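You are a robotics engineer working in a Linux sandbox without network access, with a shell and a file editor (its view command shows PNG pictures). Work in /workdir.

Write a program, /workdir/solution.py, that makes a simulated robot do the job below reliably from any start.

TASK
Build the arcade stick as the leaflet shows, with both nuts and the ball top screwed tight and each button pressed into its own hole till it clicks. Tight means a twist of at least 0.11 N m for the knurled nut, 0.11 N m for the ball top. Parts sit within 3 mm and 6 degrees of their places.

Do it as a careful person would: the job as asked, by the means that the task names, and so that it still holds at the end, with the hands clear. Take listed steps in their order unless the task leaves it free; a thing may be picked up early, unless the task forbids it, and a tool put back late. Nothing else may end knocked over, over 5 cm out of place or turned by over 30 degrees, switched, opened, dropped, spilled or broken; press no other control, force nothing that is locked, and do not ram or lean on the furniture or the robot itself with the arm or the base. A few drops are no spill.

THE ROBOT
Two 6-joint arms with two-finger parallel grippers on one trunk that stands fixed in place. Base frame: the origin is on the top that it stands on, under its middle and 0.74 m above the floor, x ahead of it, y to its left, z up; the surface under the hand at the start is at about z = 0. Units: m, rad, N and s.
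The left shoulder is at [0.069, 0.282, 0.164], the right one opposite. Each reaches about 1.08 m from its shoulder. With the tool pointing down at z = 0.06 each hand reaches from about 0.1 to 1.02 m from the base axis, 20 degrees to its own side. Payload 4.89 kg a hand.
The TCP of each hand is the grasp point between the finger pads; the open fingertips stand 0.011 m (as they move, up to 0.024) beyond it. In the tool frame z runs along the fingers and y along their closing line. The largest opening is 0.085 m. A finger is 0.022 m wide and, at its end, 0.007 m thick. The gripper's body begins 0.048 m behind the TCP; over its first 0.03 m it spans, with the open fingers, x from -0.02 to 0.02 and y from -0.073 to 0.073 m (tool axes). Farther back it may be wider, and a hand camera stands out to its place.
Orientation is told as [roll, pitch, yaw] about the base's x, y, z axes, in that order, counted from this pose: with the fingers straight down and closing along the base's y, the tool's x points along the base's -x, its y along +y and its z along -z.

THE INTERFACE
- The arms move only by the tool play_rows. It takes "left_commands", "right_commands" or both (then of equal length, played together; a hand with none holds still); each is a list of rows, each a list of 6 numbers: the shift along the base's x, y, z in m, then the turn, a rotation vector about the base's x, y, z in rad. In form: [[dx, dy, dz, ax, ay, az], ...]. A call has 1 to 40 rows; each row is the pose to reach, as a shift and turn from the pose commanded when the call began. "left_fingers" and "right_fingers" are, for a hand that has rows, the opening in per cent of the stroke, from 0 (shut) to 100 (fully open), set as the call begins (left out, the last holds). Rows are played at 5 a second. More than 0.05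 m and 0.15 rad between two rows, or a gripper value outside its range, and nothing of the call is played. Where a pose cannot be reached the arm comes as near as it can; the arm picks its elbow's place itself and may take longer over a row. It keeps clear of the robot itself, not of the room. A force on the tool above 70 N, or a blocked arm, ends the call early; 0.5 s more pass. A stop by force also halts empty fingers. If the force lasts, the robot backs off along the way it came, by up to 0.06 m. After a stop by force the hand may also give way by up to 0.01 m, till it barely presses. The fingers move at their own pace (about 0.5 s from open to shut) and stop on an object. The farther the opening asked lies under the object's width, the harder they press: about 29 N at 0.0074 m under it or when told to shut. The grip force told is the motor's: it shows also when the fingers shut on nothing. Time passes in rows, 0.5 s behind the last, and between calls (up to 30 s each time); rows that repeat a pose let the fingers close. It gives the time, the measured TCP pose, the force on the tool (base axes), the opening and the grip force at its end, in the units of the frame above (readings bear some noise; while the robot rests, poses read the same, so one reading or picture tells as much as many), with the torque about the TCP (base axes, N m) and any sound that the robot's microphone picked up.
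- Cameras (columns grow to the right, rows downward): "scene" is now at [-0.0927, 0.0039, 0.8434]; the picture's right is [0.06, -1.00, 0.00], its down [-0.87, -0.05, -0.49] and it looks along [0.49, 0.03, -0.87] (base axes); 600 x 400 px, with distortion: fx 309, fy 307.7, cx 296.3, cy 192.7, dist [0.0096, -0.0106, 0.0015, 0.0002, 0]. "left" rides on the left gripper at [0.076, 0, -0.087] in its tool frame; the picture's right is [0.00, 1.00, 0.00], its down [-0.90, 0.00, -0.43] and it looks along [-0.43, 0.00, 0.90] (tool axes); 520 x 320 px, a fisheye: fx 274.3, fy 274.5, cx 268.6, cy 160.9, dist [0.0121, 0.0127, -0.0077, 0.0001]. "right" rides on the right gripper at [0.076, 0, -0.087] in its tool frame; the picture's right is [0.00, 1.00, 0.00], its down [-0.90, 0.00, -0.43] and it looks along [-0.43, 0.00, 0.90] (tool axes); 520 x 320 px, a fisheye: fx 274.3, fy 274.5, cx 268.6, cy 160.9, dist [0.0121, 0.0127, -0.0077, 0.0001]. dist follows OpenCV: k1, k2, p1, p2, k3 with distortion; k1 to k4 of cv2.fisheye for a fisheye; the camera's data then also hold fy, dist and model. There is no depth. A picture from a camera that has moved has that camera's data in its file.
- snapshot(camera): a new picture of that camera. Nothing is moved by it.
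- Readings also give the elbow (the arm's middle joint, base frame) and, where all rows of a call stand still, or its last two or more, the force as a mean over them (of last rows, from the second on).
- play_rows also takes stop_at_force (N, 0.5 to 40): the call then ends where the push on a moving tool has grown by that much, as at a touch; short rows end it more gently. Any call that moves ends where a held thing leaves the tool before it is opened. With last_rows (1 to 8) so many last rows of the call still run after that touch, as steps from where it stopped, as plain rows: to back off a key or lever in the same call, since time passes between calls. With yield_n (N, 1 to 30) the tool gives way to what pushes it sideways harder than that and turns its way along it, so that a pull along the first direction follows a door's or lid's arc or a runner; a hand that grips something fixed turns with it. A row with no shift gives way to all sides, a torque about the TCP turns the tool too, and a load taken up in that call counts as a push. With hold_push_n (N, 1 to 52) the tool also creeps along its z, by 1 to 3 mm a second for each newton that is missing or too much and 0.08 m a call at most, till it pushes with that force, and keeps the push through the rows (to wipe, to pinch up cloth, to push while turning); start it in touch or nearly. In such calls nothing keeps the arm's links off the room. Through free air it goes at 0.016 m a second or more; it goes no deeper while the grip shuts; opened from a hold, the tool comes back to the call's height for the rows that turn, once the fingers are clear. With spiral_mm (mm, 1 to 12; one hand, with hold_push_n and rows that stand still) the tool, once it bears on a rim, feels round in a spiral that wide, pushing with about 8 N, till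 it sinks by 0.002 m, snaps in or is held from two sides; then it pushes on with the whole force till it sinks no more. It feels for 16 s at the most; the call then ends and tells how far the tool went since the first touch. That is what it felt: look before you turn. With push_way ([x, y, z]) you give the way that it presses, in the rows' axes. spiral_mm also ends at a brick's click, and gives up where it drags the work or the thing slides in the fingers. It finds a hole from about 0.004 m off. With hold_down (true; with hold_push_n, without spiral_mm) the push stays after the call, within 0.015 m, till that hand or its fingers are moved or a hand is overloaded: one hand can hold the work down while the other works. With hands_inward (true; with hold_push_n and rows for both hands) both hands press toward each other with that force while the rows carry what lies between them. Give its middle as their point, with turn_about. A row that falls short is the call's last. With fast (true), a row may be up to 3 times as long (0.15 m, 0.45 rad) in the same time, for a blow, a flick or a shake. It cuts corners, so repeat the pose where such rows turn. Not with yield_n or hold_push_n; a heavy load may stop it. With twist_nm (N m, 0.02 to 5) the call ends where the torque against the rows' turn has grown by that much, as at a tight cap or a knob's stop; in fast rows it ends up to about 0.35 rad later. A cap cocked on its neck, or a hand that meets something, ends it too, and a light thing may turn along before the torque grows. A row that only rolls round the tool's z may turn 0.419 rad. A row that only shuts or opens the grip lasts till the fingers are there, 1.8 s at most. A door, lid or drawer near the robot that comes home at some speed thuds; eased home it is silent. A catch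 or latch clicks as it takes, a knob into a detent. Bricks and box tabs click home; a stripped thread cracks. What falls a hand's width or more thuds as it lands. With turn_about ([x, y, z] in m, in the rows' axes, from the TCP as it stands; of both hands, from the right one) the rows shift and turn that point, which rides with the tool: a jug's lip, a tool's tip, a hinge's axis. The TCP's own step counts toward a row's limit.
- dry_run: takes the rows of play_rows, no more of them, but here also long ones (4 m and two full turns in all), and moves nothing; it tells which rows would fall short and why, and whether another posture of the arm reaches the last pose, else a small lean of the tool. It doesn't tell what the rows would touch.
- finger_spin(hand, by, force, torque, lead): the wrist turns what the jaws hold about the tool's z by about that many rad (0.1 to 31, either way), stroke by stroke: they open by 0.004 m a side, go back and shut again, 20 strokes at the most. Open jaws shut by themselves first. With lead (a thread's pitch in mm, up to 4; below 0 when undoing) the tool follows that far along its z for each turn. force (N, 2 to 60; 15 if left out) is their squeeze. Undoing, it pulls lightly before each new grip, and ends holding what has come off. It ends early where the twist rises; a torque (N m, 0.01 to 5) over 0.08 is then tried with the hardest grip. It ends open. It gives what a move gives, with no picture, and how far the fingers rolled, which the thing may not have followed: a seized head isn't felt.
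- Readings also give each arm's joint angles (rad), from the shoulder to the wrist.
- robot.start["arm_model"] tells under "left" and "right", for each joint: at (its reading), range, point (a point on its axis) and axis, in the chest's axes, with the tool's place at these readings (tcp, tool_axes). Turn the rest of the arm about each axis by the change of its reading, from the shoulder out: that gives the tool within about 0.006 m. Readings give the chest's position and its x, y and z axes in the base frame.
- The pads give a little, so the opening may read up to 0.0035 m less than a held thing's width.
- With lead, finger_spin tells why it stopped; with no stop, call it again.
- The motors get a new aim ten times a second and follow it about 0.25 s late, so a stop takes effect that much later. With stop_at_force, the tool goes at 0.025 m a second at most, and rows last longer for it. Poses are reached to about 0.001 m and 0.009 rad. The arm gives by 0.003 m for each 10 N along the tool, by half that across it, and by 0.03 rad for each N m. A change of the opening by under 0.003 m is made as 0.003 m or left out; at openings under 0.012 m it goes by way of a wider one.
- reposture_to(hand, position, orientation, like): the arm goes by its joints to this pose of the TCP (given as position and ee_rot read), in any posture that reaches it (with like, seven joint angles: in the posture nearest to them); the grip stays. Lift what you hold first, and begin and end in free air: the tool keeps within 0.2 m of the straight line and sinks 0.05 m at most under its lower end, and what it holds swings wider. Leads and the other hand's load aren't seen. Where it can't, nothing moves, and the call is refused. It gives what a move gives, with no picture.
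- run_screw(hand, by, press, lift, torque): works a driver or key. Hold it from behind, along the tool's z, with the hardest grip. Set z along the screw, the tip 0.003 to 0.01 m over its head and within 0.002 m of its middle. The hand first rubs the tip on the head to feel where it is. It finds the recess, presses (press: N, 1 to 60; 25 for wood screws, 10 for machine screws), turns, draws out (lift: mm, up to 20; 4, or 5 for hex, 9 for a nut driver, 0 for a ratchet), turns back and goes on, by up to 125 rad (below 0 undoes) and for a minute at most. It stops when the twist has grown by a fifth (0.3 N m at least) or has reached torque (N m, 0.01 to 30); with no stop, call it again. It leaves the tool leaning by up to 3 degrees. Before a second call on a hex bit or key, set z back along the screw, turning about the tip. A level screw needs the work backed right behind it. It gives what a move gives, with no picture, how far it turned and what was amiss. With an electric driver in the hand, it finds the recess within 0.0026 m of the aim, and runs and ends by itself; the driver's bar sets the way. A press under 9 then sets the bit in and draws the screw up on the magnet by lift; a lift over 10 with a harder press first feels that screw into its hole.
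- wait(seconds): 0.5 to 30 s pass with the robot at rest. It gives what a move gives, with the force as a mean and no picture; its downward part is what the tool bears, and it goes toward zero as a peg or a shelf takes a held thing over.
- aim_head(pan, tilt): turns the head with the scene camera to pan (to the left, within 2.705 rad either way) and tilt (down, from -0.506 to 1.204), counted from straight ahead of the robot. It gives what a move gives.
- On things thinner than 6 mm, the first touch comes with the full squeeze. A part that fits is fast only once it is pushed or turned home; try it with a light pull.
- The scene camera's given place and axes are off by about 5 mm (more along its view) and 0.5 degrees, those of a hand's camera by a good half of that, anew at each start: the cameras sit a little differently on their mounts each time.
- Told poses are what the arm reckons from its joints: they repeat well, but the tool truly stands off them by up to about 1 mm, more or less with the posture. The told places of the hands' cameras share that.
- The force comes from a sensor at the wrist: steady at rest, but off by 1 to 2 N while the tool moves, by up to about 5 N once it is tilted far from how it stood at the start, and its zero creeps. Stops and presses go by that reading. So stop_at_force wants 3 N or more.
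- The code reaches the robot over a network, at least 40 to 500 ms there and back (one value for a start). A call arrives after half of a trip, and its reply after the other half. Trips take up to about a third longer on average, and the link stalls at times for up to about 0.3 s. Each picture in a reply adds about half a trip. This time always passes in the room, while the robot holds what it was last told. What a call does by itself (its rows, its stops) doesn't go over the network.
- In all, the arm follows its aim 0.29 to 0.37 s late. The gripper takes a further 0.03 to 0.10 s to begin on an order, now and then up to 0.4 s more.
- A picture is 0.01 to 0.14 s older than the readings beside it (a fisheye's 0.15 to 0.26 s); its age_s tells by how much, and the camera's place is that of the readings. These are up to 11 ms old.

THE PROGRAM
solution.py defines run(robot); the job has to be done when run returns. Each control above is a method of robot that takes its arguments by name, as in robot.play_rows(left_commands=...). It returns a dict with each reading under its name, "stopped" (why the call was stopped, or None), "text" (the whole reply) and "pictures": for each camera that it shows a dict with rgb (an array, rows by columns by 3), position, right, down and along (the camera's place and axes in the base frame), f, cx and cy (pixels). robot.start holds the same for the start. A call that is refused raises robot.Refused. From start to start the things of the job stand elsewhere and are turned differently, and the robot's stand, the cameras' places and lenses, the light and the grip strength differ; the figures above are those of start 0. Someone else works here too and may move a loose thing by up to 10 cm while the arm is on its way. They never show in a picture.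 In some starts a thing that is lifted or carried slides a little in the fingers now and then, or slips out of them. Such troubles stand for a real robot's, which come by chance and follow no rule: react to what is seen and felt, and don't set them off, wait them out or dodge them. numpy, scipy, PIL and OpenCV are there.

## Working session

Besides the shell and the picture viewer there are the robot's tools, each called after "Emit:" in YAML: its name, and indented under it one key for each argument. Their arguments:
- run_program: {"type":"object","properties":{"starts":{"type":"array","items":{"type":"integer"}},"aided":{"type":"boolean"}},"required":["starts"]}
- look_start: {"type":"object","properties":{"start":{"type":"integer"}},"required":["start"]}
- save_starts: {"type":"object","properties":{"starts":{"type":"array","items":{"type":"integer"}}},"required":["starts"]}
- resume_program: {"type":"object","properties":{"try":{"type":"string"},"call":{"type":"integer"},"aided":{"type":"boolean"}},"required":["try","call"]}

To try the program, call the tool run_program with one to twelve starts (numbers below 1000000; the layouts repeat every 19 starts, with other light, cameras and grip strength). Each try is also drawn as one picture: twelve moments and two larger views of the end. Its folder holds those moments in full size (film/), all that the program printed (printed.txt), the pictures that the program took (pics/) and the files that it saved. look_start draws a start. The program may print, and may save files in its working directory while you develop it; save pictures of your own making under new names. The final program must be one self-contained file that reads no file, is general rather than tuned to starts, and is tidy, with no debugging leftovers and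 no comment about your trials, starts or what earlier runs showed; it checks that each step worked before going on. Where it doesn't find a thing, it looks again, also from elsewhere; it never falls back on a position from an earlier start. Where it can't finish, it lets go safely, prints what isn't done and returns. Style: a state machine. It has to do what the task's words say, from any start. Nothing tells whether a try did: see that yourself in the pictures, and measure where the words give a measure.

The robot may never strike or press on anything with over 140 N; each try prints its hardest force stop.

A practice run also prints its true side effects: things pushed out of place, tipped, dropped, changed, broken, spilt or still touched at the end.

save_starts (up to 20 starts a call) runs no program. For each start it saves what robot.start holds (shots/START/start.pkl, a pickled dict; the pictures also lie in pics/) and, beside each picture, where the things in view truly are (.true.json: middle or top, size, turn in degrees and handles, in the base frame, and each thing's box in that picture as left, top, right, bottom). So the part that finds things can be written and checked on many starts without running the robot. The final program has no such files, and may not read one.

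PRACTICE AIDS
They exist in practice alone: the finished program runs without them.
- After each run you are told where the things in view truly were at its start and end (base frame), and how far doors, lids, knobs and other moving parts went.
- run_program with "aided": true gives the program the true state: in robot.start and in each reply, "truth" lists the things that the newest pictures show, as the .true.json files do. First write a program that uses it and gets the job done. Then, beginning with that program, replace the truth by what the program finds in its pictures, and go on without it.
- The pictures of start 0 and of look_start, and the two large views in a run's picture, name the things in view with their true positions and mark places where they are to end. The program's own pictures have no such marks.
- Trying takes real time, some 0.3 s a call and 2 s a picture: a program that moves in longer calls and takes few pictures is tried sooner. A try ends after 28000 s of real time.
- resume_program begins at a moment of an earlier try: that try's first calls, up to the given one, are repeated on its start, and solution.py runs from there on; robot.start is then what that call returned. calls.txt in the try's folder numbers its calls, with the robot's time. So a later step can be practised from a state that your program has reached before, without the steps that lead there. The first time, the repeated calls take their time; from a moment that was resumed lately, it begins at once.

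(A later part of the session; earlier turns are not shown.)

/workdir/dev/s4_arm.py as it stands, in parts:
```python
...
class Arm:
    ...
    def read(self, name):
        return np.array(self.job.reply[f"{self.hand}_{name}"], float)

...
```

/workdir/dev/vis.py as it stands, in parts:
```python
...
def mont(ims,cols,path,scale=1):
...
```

Emit:
run_program:
  starts: [11,18,4]
  aided: true

```text
start 11: the program ran to its end; ended at 137 s after 125 calls; force stops 0; side effects: none; picture: runs/008_start11/film.png
truly, at the start (base frame, m): arcade stick case middle [0.37, 0.0, 0.034], turned -90.0 degrees; lever unit middle [0.42, 0.2, 0.041], turned -90.0 degrees; shaft cover middle [0.306, 0.249, 0.02], turned -24.0 degrees; dust washer middle [0.38, 0.3, 0.018], turned -90.0 degrees; knurled nut middle [0.345, 0.226, 0.012], turned -64.0 degrees; knurled nut middle [0.195, 0.314, 0.008], turned -104.0 degrees; ball top middle [0.477, 0.342, 0.022], turned 150.0 degrees; small start button middle [0.494, -0.051, 0.019], turned -24.0 degrees; green arcade button middle [0.459, -0.294, 0.019], turned -25.0 degrees; yellow arcade button middle [0.382, -0.169, 0.019], turned 163.0 degrees; red arcade button middle [0.149, -0.232, 0.014], turned -120.0 degrees; white arcade button middle [0.336, -0.33, 0.019], turned 115.0 degrees; blue arcade button middle [0.295, -0.185, 0.019], turned -90.0 degrees; orange arcade button middle [0.37, -0.249, 0.019], turned -90.0 degrees; arcade stick leaflet middle [0.625, 0.0, 0.133], turned -90.0 degrees; microfibre cloth middle [0.453, 0.472, 0.019], its own corners [[0.443, 0.539, 0.001], [0.343, 0.473, 0.01], [0.379, 0.451, 0.049], [0.596, 0.472, 0.001]], 28% lying open
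truly, at the end (base frame, m): arcade stick case middle [0.37, 0.0, 0.034], turned -90.0 degrees; lever unit middle [0.42, 0.2, 0.041], turned -90.0 degrees; shaft cover middle [0.306, 0.249, 0.02], turned -24.0 degrees; dust washer middle [0.38, 0.3, 0.018], turned -90.0 degrees; knurled nut middle [0.345, 0.226, 0.012], turned -64.0 degrees; knurled nut middle [0.195, 0.314, 0.008], turned -104.0 degrees; ball top middle [0.477, 0.342, 0.022], turned 150.0 degrees; small start button middle [0.494, -0.051, 0.019], turned -24.0 degrees; green arcade button middle [0.459, -0.294, 0.019], turned -25.0 degrees; yellow arcade button middle [0.382, -0.169, 0.019], turned 163.0 degrees; red arcade button middle [0.149, -0.232, 0.014], turned -120.0 degrees; white arcade button middle [0.336, -0.33, 0.019], turned 115.0 degrees; blue arcade button middle [0.295, -0.185, 0.019], turned -90.0 degrees; orange arcade button middle [0.37, -0.249, 0.019], turned -90.0 degrees; microfibre cloth middle [0.453, 0.472, 0.019], its own corners [[0.443, 0.539, 0.001], [0.343, 0.473, 0.01], [0.379, 0.451, 0.049], [0.596, 0.472, 0.001]], 28% lying open; grey job tray middle [0.37, 0.0, 0.011], turned -90.0 degrees
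knurled nut1 [0.195 0.314 0.008] pit 0.3 yaw -0.67 out -0.67 True 2
red arcade button [ 0.149 -0.232  0.014] pit 0.3 yaw 0.56 out 1.13 True 1

start 18: the program ran to its end; ended at 153 s after 124 calls; force stops 0; side effects: none; picture: runs/008_start18/film.png
truly, at the start (base frame, m): arcade stick case middle [0.32, -0.1, 0.034], turned -90.0 degrees; lever unit middle [0.335, 0.101, 0.041], turned -31.0 degrees; shaft cover middle [0.206, 0.249, 0.02], turned -90.0 degrees; dust washer middle [0.33, 0.2, 0.018], turned -90.0 degrees; knurled nut middle [0.201, 0.101, 0.012], turned 69.0 degrees; knurled nut middle [0.191, 0.162, 0.012], turned -20.0 degrees; ball top middle [0.43, 0.226, 0.021], turned 8.0 degrees; small start button middle [0.436, -0.227, 0.019], turned -151.0 degrees; green arcade button middle [0.397, -0.429, 0.019], turned 143.0 degrees; yellow arcade button middle [0.32, -0.285, 0.019], turned -90.0 degrees; red arcade button middle [0.202, -0.338, 0.019], turned -46.0 degrees; white arcade button middle [0.15, -0.51, 0.014], turned 150.0 degrees; blue arcade button middle [0.245, -0.285, 0.019], turned -90.0 degrees; orange arcade button middle [0.343, -0.43, 0.019], turned 85.0 degrees; arcade stick leaflet middle [0.575, -0.1, 0.133], turned -90.0 degrees; microfibre cloth middle [0.403, 0.372, 0.019], its own corners [[0.393, 0.439, 0.001], [0.293, 0.373, 0.01], [0.329, 0.351, 0.049], [0.546, 0.372, 0.001]], 28% lying open
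truly, at the end (base frame, m): arcade stick case middle [0.32, -0.1, 0.034], turned -90.0 degrees; lever unit middle [0.335, 0.101, 0.041], turned -31.0 degrees; shaft cover middle [0.206, 0.249, 0.02], turned -90.0 degrees; dust washer middle [0.33, 0.2, 0.018], turned -90.0 degrees; knurled nut middle [0.201, 0.101, 0.012], turned 69.0 degrees; knurled nut middle [0.191, 0.162, 0.012], turned -20.0 degrees; ball top middle [0.43, 0.226, 0.021], turned 8.0 degrees; small start button middle [0.436, -0.227, 0.019], turned -151.0 degrees; green arcade button middle [0.397, -0.429, 0.019], turned 143.0 degrees; yellow arcade button middle [0.32, -0.285, 0.019], turned -90.0 degrees; red arcade button middle [0.202, -0.338, 0.019], turned -46.0 degrees; white arcade button middle [0.15, -0.51, 0.014], turned 150.0 degrees; blue arcade button middle [0.245, -0.285, 0.019], turned -90.0 degrees; orange arcade button middle [0.343, -0.43, 0.019], turned 85.0 degrees; microfibre cloth middle [0.403, 0.372, 0.019], its own corners [[0.393, 0.439, 0.001], [0.293, 0.373, 0.01], [0.329, 0.351, 0.049], [0.546, 0.372, 0.001]], 28% lying open; arcade stick leaflet middle [0.575, -0.1, 0.133], turned -90.0 degrees
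shaft cover [0.206 0.249 0.02 ] pit 0.3 yaw -0.43 out -0.86 True 1
red arcade button [ 0.202 -0.338  0.019] pit 0.3 yaw 0.52 out 0.52 True 2
white arcade button [ 0.15  -0.51   0.014] pit 0.55 yaw -0.39 out -0.78 True 1

start 4: the program crashed; ended at 93 s after 67 calls; force stops 0; side effects: pressed on job rack with the arm or base; picture: runs/008_start4/film.png
truly, at the start (base frame, m): arcade stick case middle [0.362, -0.098, 0.034], turned -177.0 degrees; lever unit middle [0.42, 0.1, 0.041], turned -90.0 degrees; shaft cover middle [0.255, 0.194, 0.02], turned 167.0 degrees; dust washer middle [0.38, 0.2, 0.018], turned -90.0 degrees; knurled nut middle [0.279, 0.086, 0.012], turned -55.0 degrees; knurled nut middle [0.233, 0.126, 0.012], turned 57.0 degrees; ball top middle [0.367, 0.337, 0.017], turned 5.0 degrees; small start button middle [0.473, -0.271, 0.019], turned 141.0 degrees; green arcade button middle [0.474, -0.333, 0.019], turned -16.0 degrees; yellow arcade button middle [0.419, -0.269, 0.019], turned 9.0 degrees; red arcade button middle [0.253, -0.347, 0.019], turned 24.0 degrees; white arcade button middle [0.315, -0.531, 0.014], turned -54.0 degrees; blue arcade button middle [0.269, -0.287, 0.019], turned 23.0 degrees; orange arcade button middle [0.473, -0.401, 0.019], turned -154.0 degrees; arcade stick leaflet middle [0.625, -0.1, 0.133], turned -90.0 degrees; microfibre cloth middle [0.453, 0.372, 0.019], its own corners [[0.443, 0.439, 0.001], [0.343, 0.375, 0.011], [0.379, 0.353, 0.048], [0.596, 0.372, 0.001]], 28% lying open
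truly, at the end (base frame, m): arcade stick case middle [0.362, -0.098, 0.034], turned -177.0 degrees; lever unit middle [0.42, 0.1, 0.041], turned -90.0 degrees; shaft cover middle [0.255, 0.194, 0.02], turned 167.0 degrees; dust washer middle [0.38, 0.2, 0.018], turned -90.0 degrees; knurled nut middle [0.279, 0.086, 0.012], turned -55.0 degrees; knurled nut middle [0.233, 0.126, 0.012], turned 57.0 degrees; ball top middle [0.367, 0.337, 0.017], turned 5.0 degrees; small start button middle [0.473, -0.271, 0.019], turned 141.0 degrees; green arcade button middle [0.474, -0.333, 0.019], turned -16.0 degrees; yellow arcade button middle [0.419, -0.269, 0.019], turned 9.0 degrees; red arcade button middle [0.253, -0.347, 0.019], turned 24.0 degrees; white arcade button middle [0.315, -0.531, 0.014], turned -54.0 degrees; blue arcade button middle [0.269, -0.287, 0.019], turned 23.0 degrees; orange arcade button middle [0.473, -0.401, 0.019], turned -154.0 degrees; microfibre cloth middle [0.453, 0.372, 0.019], its own corners [[0.443, 0.439, 0.001], [0.343, 0.375, 0.011], [0.379, 0.353, 0.048], [0.596, 0.372, 0.001]], 28% lying open; grey job tray middle [0.37, -0.1, 0.011], turned -90.0 degrees
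Traceback (most recent call last):
  File "solution.py", line 448, in run
    A.move(hi, att, rest=0)
    ~~~~~~^^^^^^^^^^^^^^^^^
  File "solution.py", line 383, in move
    self.follow(self.line(position, attitude, step), opening, rest)
    ~~~~~~~~~~~^^^^^^^^^^^^^^^^^^^^^^^^^^^^^^^^^^^^^^^^^^^^^^^^^^^^
  File "solution.py", line 377, in follow
    raise Trouble(f"the {self.hand} arm stopped short ({self.job.reply['stopped']})")
<run_path>.Trouble: the left arm stopped short (stopped in row 7 (left hand): the arm was blocked (forearm on something outside); the commanded pose is now the measured one)
```

```bash
cd /workdir; ls runs; tail -n 12 runs/00[89]*/printed.txt runs/010*/printed.txt | cut -c1-200
```

```text
002_start0
003_start11
004_start0
005_start0
006_start0
007_start0
008_start11
008_start18
008_start4
==> runs/008_start11/printed.txt <==
knurled nut1 [0.195 0.314 0.008] pit 0.3 yaw -0.67 out -0.67 True 2
red arcade button [ 0.149 -0.232  0.014] pit 0.3 yaw 0.56 out 1.13 True 1

==> runs/008_start18/printed.txt <==
shaft cover [0.206 0.249 0.02 ] pit 0.3 yaw -0.43 out -0.86 True 1
red arcade button [ 0.202 -0.338  0.019] pit 0.3 yaw 0.52 out 0.52 True 2
white arcade button [ 0.15  -0.51   0.014] pit 0.55 yaw -0.39 out -0.78 True 1

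==> runs/008_start4/printed.txt <==
  File "<frozen runpy>", line 88, in _run_code
  File "solution.py", line 448, in run
    A.move(hi, att, rest=0)
    ~~~~~~^^^^^^^^^^^^^^^^^
  File "solution.py", line 383, in move
    self.follow(self.line(position, attitude, step), opening, rest)
    ~~~~~~~~~~~^^^^^^^^^^^^^^^^^^^^^^^^^^^^^^^^^^^^^^^^^^^^^^^^^^^^
  File "solution.py", line 377, in follow
    raise Trouble(f"the {self.hand} arm stopped short ({self.job.reply['stopped']})")
<run_path>.Trouble: the left arm stopped short (stopped in row 7 (left hand): the arm was blocked (forearm on something outside); the commanded pose is now the measured one)tail: cannot open 'runs/010*/printed.txt' for reading: No such file or directory
```

```bash
cd /workdir; ls runs/008_start4/film; tail -3 runs/008_start4/calls.txt; python3 -c "
import sys; sys.path.insert(0,'dev')
from vis import *
import glob
f=sorted(glob.glob('runs/008_start4/film/*'))[-1]
p=sorted(glob.glob('runs/008_start4/pics/*left.json'))[-1]; print(open(p).read()[:200])
mont([np.array(Image.open(f).convert('RGB')),np.array(Image.open('shots/16/pics/000_scene.png').convert('RGB'))],2,'a.png',1.5)
"
```

```text
00_0s.png
01_5s.png
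02_20s.png
03_25s.png
04_36s.png
05_42s.png
06_55s.png
07_62s.png
08_74s.png
09_80s.png
10_93s.png
11_93s.png
65 88.6 s play_rows
66 89.0 s dry_run
67 92.6 s play_rows
{"position": [0.1567, 0.1268, 0.1736], "right": [0.0036, 1.0, 0.0003], "down": [0.9018, -0.0033, 0.4323], "along": [0.4323, -0.0013, -0.9018], "f": 274.3, "cx": 268.6, "cy": 160.9, "fy": 274.5, "dist"
```

View /workdir/a.png

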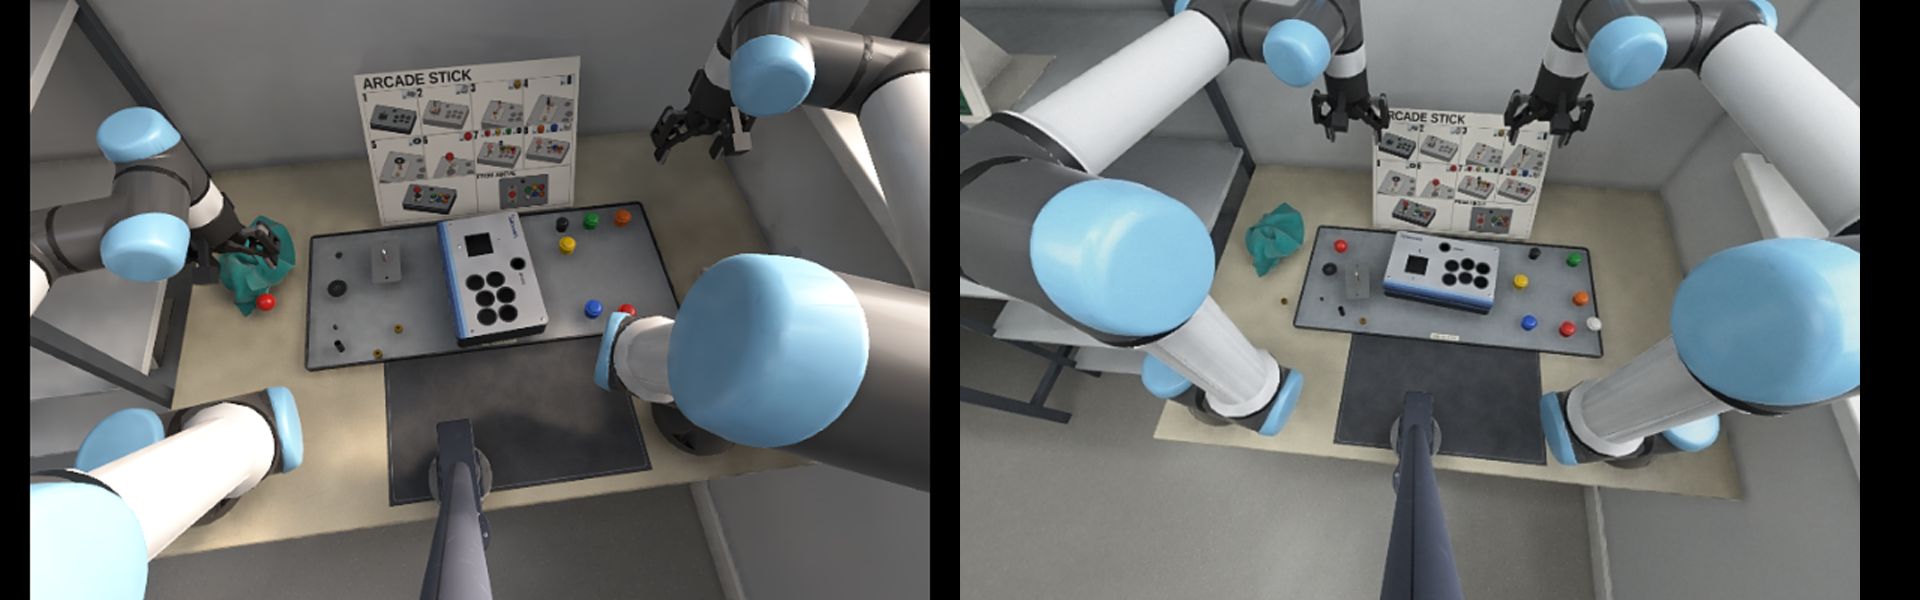

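```bash
cd /workdir; ls dev runs; cat dev/s1_core.py
```

```text
dev:
base.py
cal0_left.pkl
cal0_right.pkl
calib0.py
devjob.py
e1.py
e2.py
e3.py
last.sh
s1_core.py
s4_arm.py
vis.py

runs:
002_start0
003_start11
004_start0
005_start0
006_start0
007_start0
008_start11
008_start18
008_start4
"""Builds the arcade stick: lever unit, nuts, shaft cover, dust washer, ball top, buttons."""
import math

import cv2
import numpy as np
from scipy.ndimage import map_coordinates
from scipy.optimize import least_squares
from scipy.spatial.transform import Rotation

MM = 1e-3
UP = np.array([0.0, 0.0, 1.0])
HANDS = ("left", "right")
SIDE = {"left": 1.0, "right": -1.0}

# The gripper. A hand's attitude is its turn from "fingers down, closing along y".
TOOL_AXES = np.diag([-1.0, 1.0, -1.0])
CAMERA_AT = np.array([-0.076, 0.0, 0.087])
STROKE = 0.085


class Trouble(Exception):
    """A step did not work as planned."""


def turn(vector):
    return Rotation.from_rotvec(vector).as_matrix()


def turn_vector(matrix):
    return Rotation.from_matrix(matrix).as_rotvec()


def yawed(angle):
    return turn([0.0, 0.0, angle])


def wrap(angle, period=2 * math.pi):
    return (angle + period / 2) % period - period / 2


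def unit(vector):
    return vector / np.maximum(np.linalg.norm(vector, axis=-1, keepdims=True), 1e-12)


def heading(angle):
    angle = np.asarray(angle, float)
    return np.stack([np.cos(angle), np.sin(angle), np.zeros_like(angle)], -1)


def at_height(point, z):
    return np.array([point[0], point[1], z])


def tip_depth(opening):
    """How far the fingertips stand beyond the TCP at this opening."""
    return math.sqrt(0.057 ** 2 - (opening / 2 - 0.0055) ** 2) - 0.0325


# ---------------------------------------------------------------- cameras

class View:
    """A picture with its camera; `mount` is the measured error of the camera's mounting."""

    def __init__(self, picture, mount=None):
        self.picture = picture
        self.rgb = np.asarray(picture["rgb"])
        axes = np.stack([picture["right"], picture["down"], picture["along"]], 1)
        self.axes = Rotation.from_matrix(axes).as_matrix()
        self.eye = np.array(picture["position"], float)
        if mount is not None:
            self.eye = self.eye + self.axes @ mount[:3]
            self.axes = self.axes @ turn(mount[3:])
        self.focal = np.array([picture["f"], picture.get("fy", picture["f"])])
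        self.centre = np.array([picture["cx"], picture["cy"]])
        self.dist = np.array(picture.get("dist", [0.0] * 5))
        self.fisheye = picture.get("model") == "fisheye"

    def _bend(self, square):
        k = self.dist
        if self.fisheye:
            return 1 + square * (k[0] + square * (k[1] + square * (k[2] + square * k[3])))
        return 1 + square * (k[0] + square * (k[1] + square * k[4]))

    def pixels(self, points):
        local = (np.asarray(points, float) - self.eye) @ self.axes
        radius = np.maximum(np.hypot(local[..., 0], local[..., 1]), 1e-12)
        angle = np.minimum(np.arctan2(radius, local[..., 2]), 1.35 if self.fisheye else 1.05)
        reach = angle if self.fisheye else np.tan(angle)
        scale = reach * self._bend(reach * reach) / radius
        return local[..., :2] * scale[..., None] * self.focal + self.centre

    def rays(self, pixels):
        flat = (np.asarray(pixels, float) - self.centre) / self.focal
        bent = np.maximum(np.linalg.norm(flat, axis=-1), 1e-12)
        reach = bent
        for _ in range(6):
            reach = bent / self._bend(reach * reach)
        angle = reach if self.fisheye else np.arctan(reach)
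        local = np.concatenate([flat * (np.sin(angle) / bent)[..., None], np.cos(angle)[..., None]], -1)
        return local @ self.axes.T

    def on_plane(self, pixels, z):
        rays = self.rays(pixels)
        return self.eye + rays * ((z - self.eye[2]) / np.minimum(rays[..., 2], -1e-3))[..., None]

    def inside(self, pixels, margin=2):
        rows, columns = self.rgb.shape[:2]
        return ((pixels[..., 0] >= margin) & (pixels[..., 0] <= columns - 1 - margin)
                & (pixels[..., 1] >= margin) & (pixels[..., 1] <= rows - 1 - margin))

    def grey(self):
        return self.rgb.astype(np.float32).mean(2)

    def plan_view(self, image, middle, half, step):
        """`image` laid onto the level plane through `middle`: rows run along x, columns along y."""
        x = middle[0] + np.arange(-half[0], half[0] + step / 2, step)
        y = middle[1] + np.arange(-half[1], half[1] + step / 2, step)
        points = np.stack(np.broadcast_arrays(x[:, None], y[None, :], middle[2]), -1)
        pixels = self.pixels(points).astype(np.float32)
        flat = cv2.remap(image, pixels[..., 0], pixels[..., 1], cv2.INTER_LINEAR, borderMode=cv2.BORDER_REPLICATE)
        return flat, points, pixels


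def sample(image, pixels):
    where = [pixels[..., 1], pixels[..., 0]]
    if image.ndim == 2:
        return map_coordinates(image, where, order=1, mode="nearest", output=np.float32)
    return np.stack([sample(image[..., k], pixels) for k in range(image.shape[2])], -1)


# ---------------------------------------------------------------- the case

PANEL_Z = 0.053
CASE_HALF = np.array([0.130, 0.085])
HOLES = {"green": (22, 8), "yellow": (59, 20), "red": (96, 16), "start": (-4, 58),
         "white": (22, -31), "blue": (59, -19), "orange": (96, -23)}
RING = {name: (15.2 if name == "start" else 18.2) * MM for name in HOLES}
WELL = np.array([-62.0, -8.0]) * MM
WELL_HALF = 25.4 * MM
STUD_REACH = 40 * MM
STUD_HEIGHT = 9 * MM


def placed(pose, local, lift=0.0):
    """Points of a level frame (x, y, z, yaw) in the base frame."""
    local = np.asarray(local, float)
    return (pose[:3] + lift * UP + local[..., :1] * heading(pose[3])
            + local[..., 1:2] * heading(pose[3] + math.pi / 2))


def localised(pose, points):
    return (points - pose[:3]) @ yawed(pose[3])[:, :2]


def hole(name):
    return np.array(HOLES[name]) * MM


def panel_outline(names, with_well):
    """Points and outward normals of the panel's dark marks, with the middle and reach of each."""
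    around = heading(np.arange(48) * math.pi / 24)[:, :2]
    marks = [(hole(name) + around * RING[name], around, hole(name), RING[name], 1.0) for name in names]
    along = np.linspace(-0.021, 0.021, 16)[:, None]
    for normal in heading(np.arange(4) * math.pi / 2)[:, :2] if with_well else ():
        points = WELL + normal * WELL_HALF + along * [-normal[1], normal[0]]
        marks.append((points, np.tile(normal, (16, 1)), WELL, WELL_HALF, 0.0))
    return np.vstack([np.column_stack([p, n, np.tile([*middle, reach, round_], (len(p), 1))])
                      for p, n, middle, reach, round_ in marks])


def panel_edges(view, pose, outline, span):
    """Pixels where the marks' edges are seen, each with its row of the outline."""
    offsets = np.linspace(-span, span, 41)
    pixels = view.pixels(placed(pose, outline[:, None, :2] + offsets[None, :, None] * outline[:, None, 2:4]))
    profile = sample(view.grey(), pixels)
    seen = view.inside(pixels).all(1) & (pixels[..., 1].max(1) < 192)
    bright = profile[:, -6:].mean(1)
    dark = profile[:, 8:12].mean(1) if span < 0.003 else 0.35 * bright
    below = profile < ((bright + dark) / 2)[:, None]
    last = 40 - np.argmax(below[:, ::-1], 1)
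    level = np.percentile(bright[seen], 75) if seen.any() else 0.0
    good = np.flatnonzero(seen & below.any(1) & (last < 35) & (dark < 0.6 * bright) & (bright > 0.65 * level)
                          & (profile[:, -6:].min(1) > 0.85 * bright))
    last = last[good]
    share = ((bright + dark)[good] / 2 - profile[good, last]) / (profile[good, last + 1] - profile[good, last])
    return pixels[good, last] * (1 - share[:, None]) + pixels[good, last + 1] * share[:, None], outline[good]


def panel_misses(view, pose, pixels, outline):
    """How far (mm) the seen edges lie from the marks."""
    off = localised(pose, view.on_plane(pixels, pose[2])) - outline[:, 4:6]
    reach = np.where(outline[:, 7] > 0, np.linalg.norm(off, axis=1), (off * outline[:, 2:4]).sum(1))
    return (reach - outline[:, 6]) / MM


def fit_panel(view, pose, outline, free_height=False):
    """Refines the case's pose in one view; also gives the edge points that agree with it."""
    free = np.eye(4)[[0, 1, 2, 3] if free_height else [0, 1, 3]]
    for span in (0.007, 0.005, 0.0025, 0.0025):
        edges = panel_edges(view, pose, outline, span)
        result = least_squares(lambda x: np.r_[panel_misses(view, pose + x @ free, *edges), 10 * x],
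                               np.zeros(len(free)), loss="cauchy", f_scale=span * 120, x_scale=MM)
        pose = pose + result.x @ free
    good = np.abs(result.fun[:-len(free)]) < (0.8 if free_height else 0.45)
    return pose, (edges[0][good], edges[1][good])


def fit_mount(pictures, edges, pose):
    """The case's pose and the camera's mounting error that suit all views, and the typical miss (mm)."""
    def misses(x):
        return np.concatenate([panel_misses(View(picture, x[4:]), pose + x[:4], *edge)
                               for picture, edge in zip(pictures, edges)] + [20 * x])

    pose = np.r_[pose[:2], PANEL_Z, pose[3]]
    result = least_squares(misses, np.zeros(10), loss="soft_l1", f_scale=0.3, x_scale=MM)
    return pose + result.x[:4], result.x[4:], float(np.median(np.abs(result.fun)))


def search_panel(view, names, with_well, middle, half):
    """The case's rough pose, by matching the pattern of its holes in a plan view."""
    step = 2.5 * MM
    flat, points, _ = view.plan_view(view.grey(), at_height(middle, PANEL_Z), half, step)
    flat = np.log(flat + 25.0)
    grid = np.arange(-56, 57) * step
    grid = np.stack(np.broadcast_arrays(grid[:, None], grid[None, :], 0.0), -1)
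    best = (-1.0, None)
    for yaw in np.radians(np.arange(0, 360, 3)):
        local = grid @ yawed(yaw)[:, :2]
        used = (np.abs(local[..., 0]) < 0.122) & (local[..., 1] > -0.055) & (local[..., 1] < 0.079)
        dark = np.zeros_like(used)
        for name in HOLES:
            distance = np.linalg.norm(local - hole(name), axis=-1)
            if name in names:
                dark |= distance < RING[name]
            else:
                used &= distance > RING[name] + 0.003
        if with_well:
            dark |= np.abs(local - WELL).max(-1) < WELL_HALF
        else:
            used &= (np.abs(local - WELL) > [0.035, 0.055]).any(-1)
        weight = used.astype(np.float32)
        pattern = (weight * (dark[used].mean() - dark)).astype(np.float32)
        total, power, match = (cv2.matchTemplate(image, kernel, cv2.TM_CCORR) for image, kernel in
                               ((flat, weight), (flat * flat, weight), (flat, pattern)))
        spread = np.maximum(power - total ** 2 / weight.sum(), 0.02 * weight.sum())
        score = match / np.sqrt(spread * (pattern ** 2).sum())
        row, column = np.unravel_index(score.argmax(), score.shape)
        if score[row, column] > best[0]:
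            best = (score[row, column], np.r_[points[row + 56, column + 56], wrap(yaw)])
    return best
```

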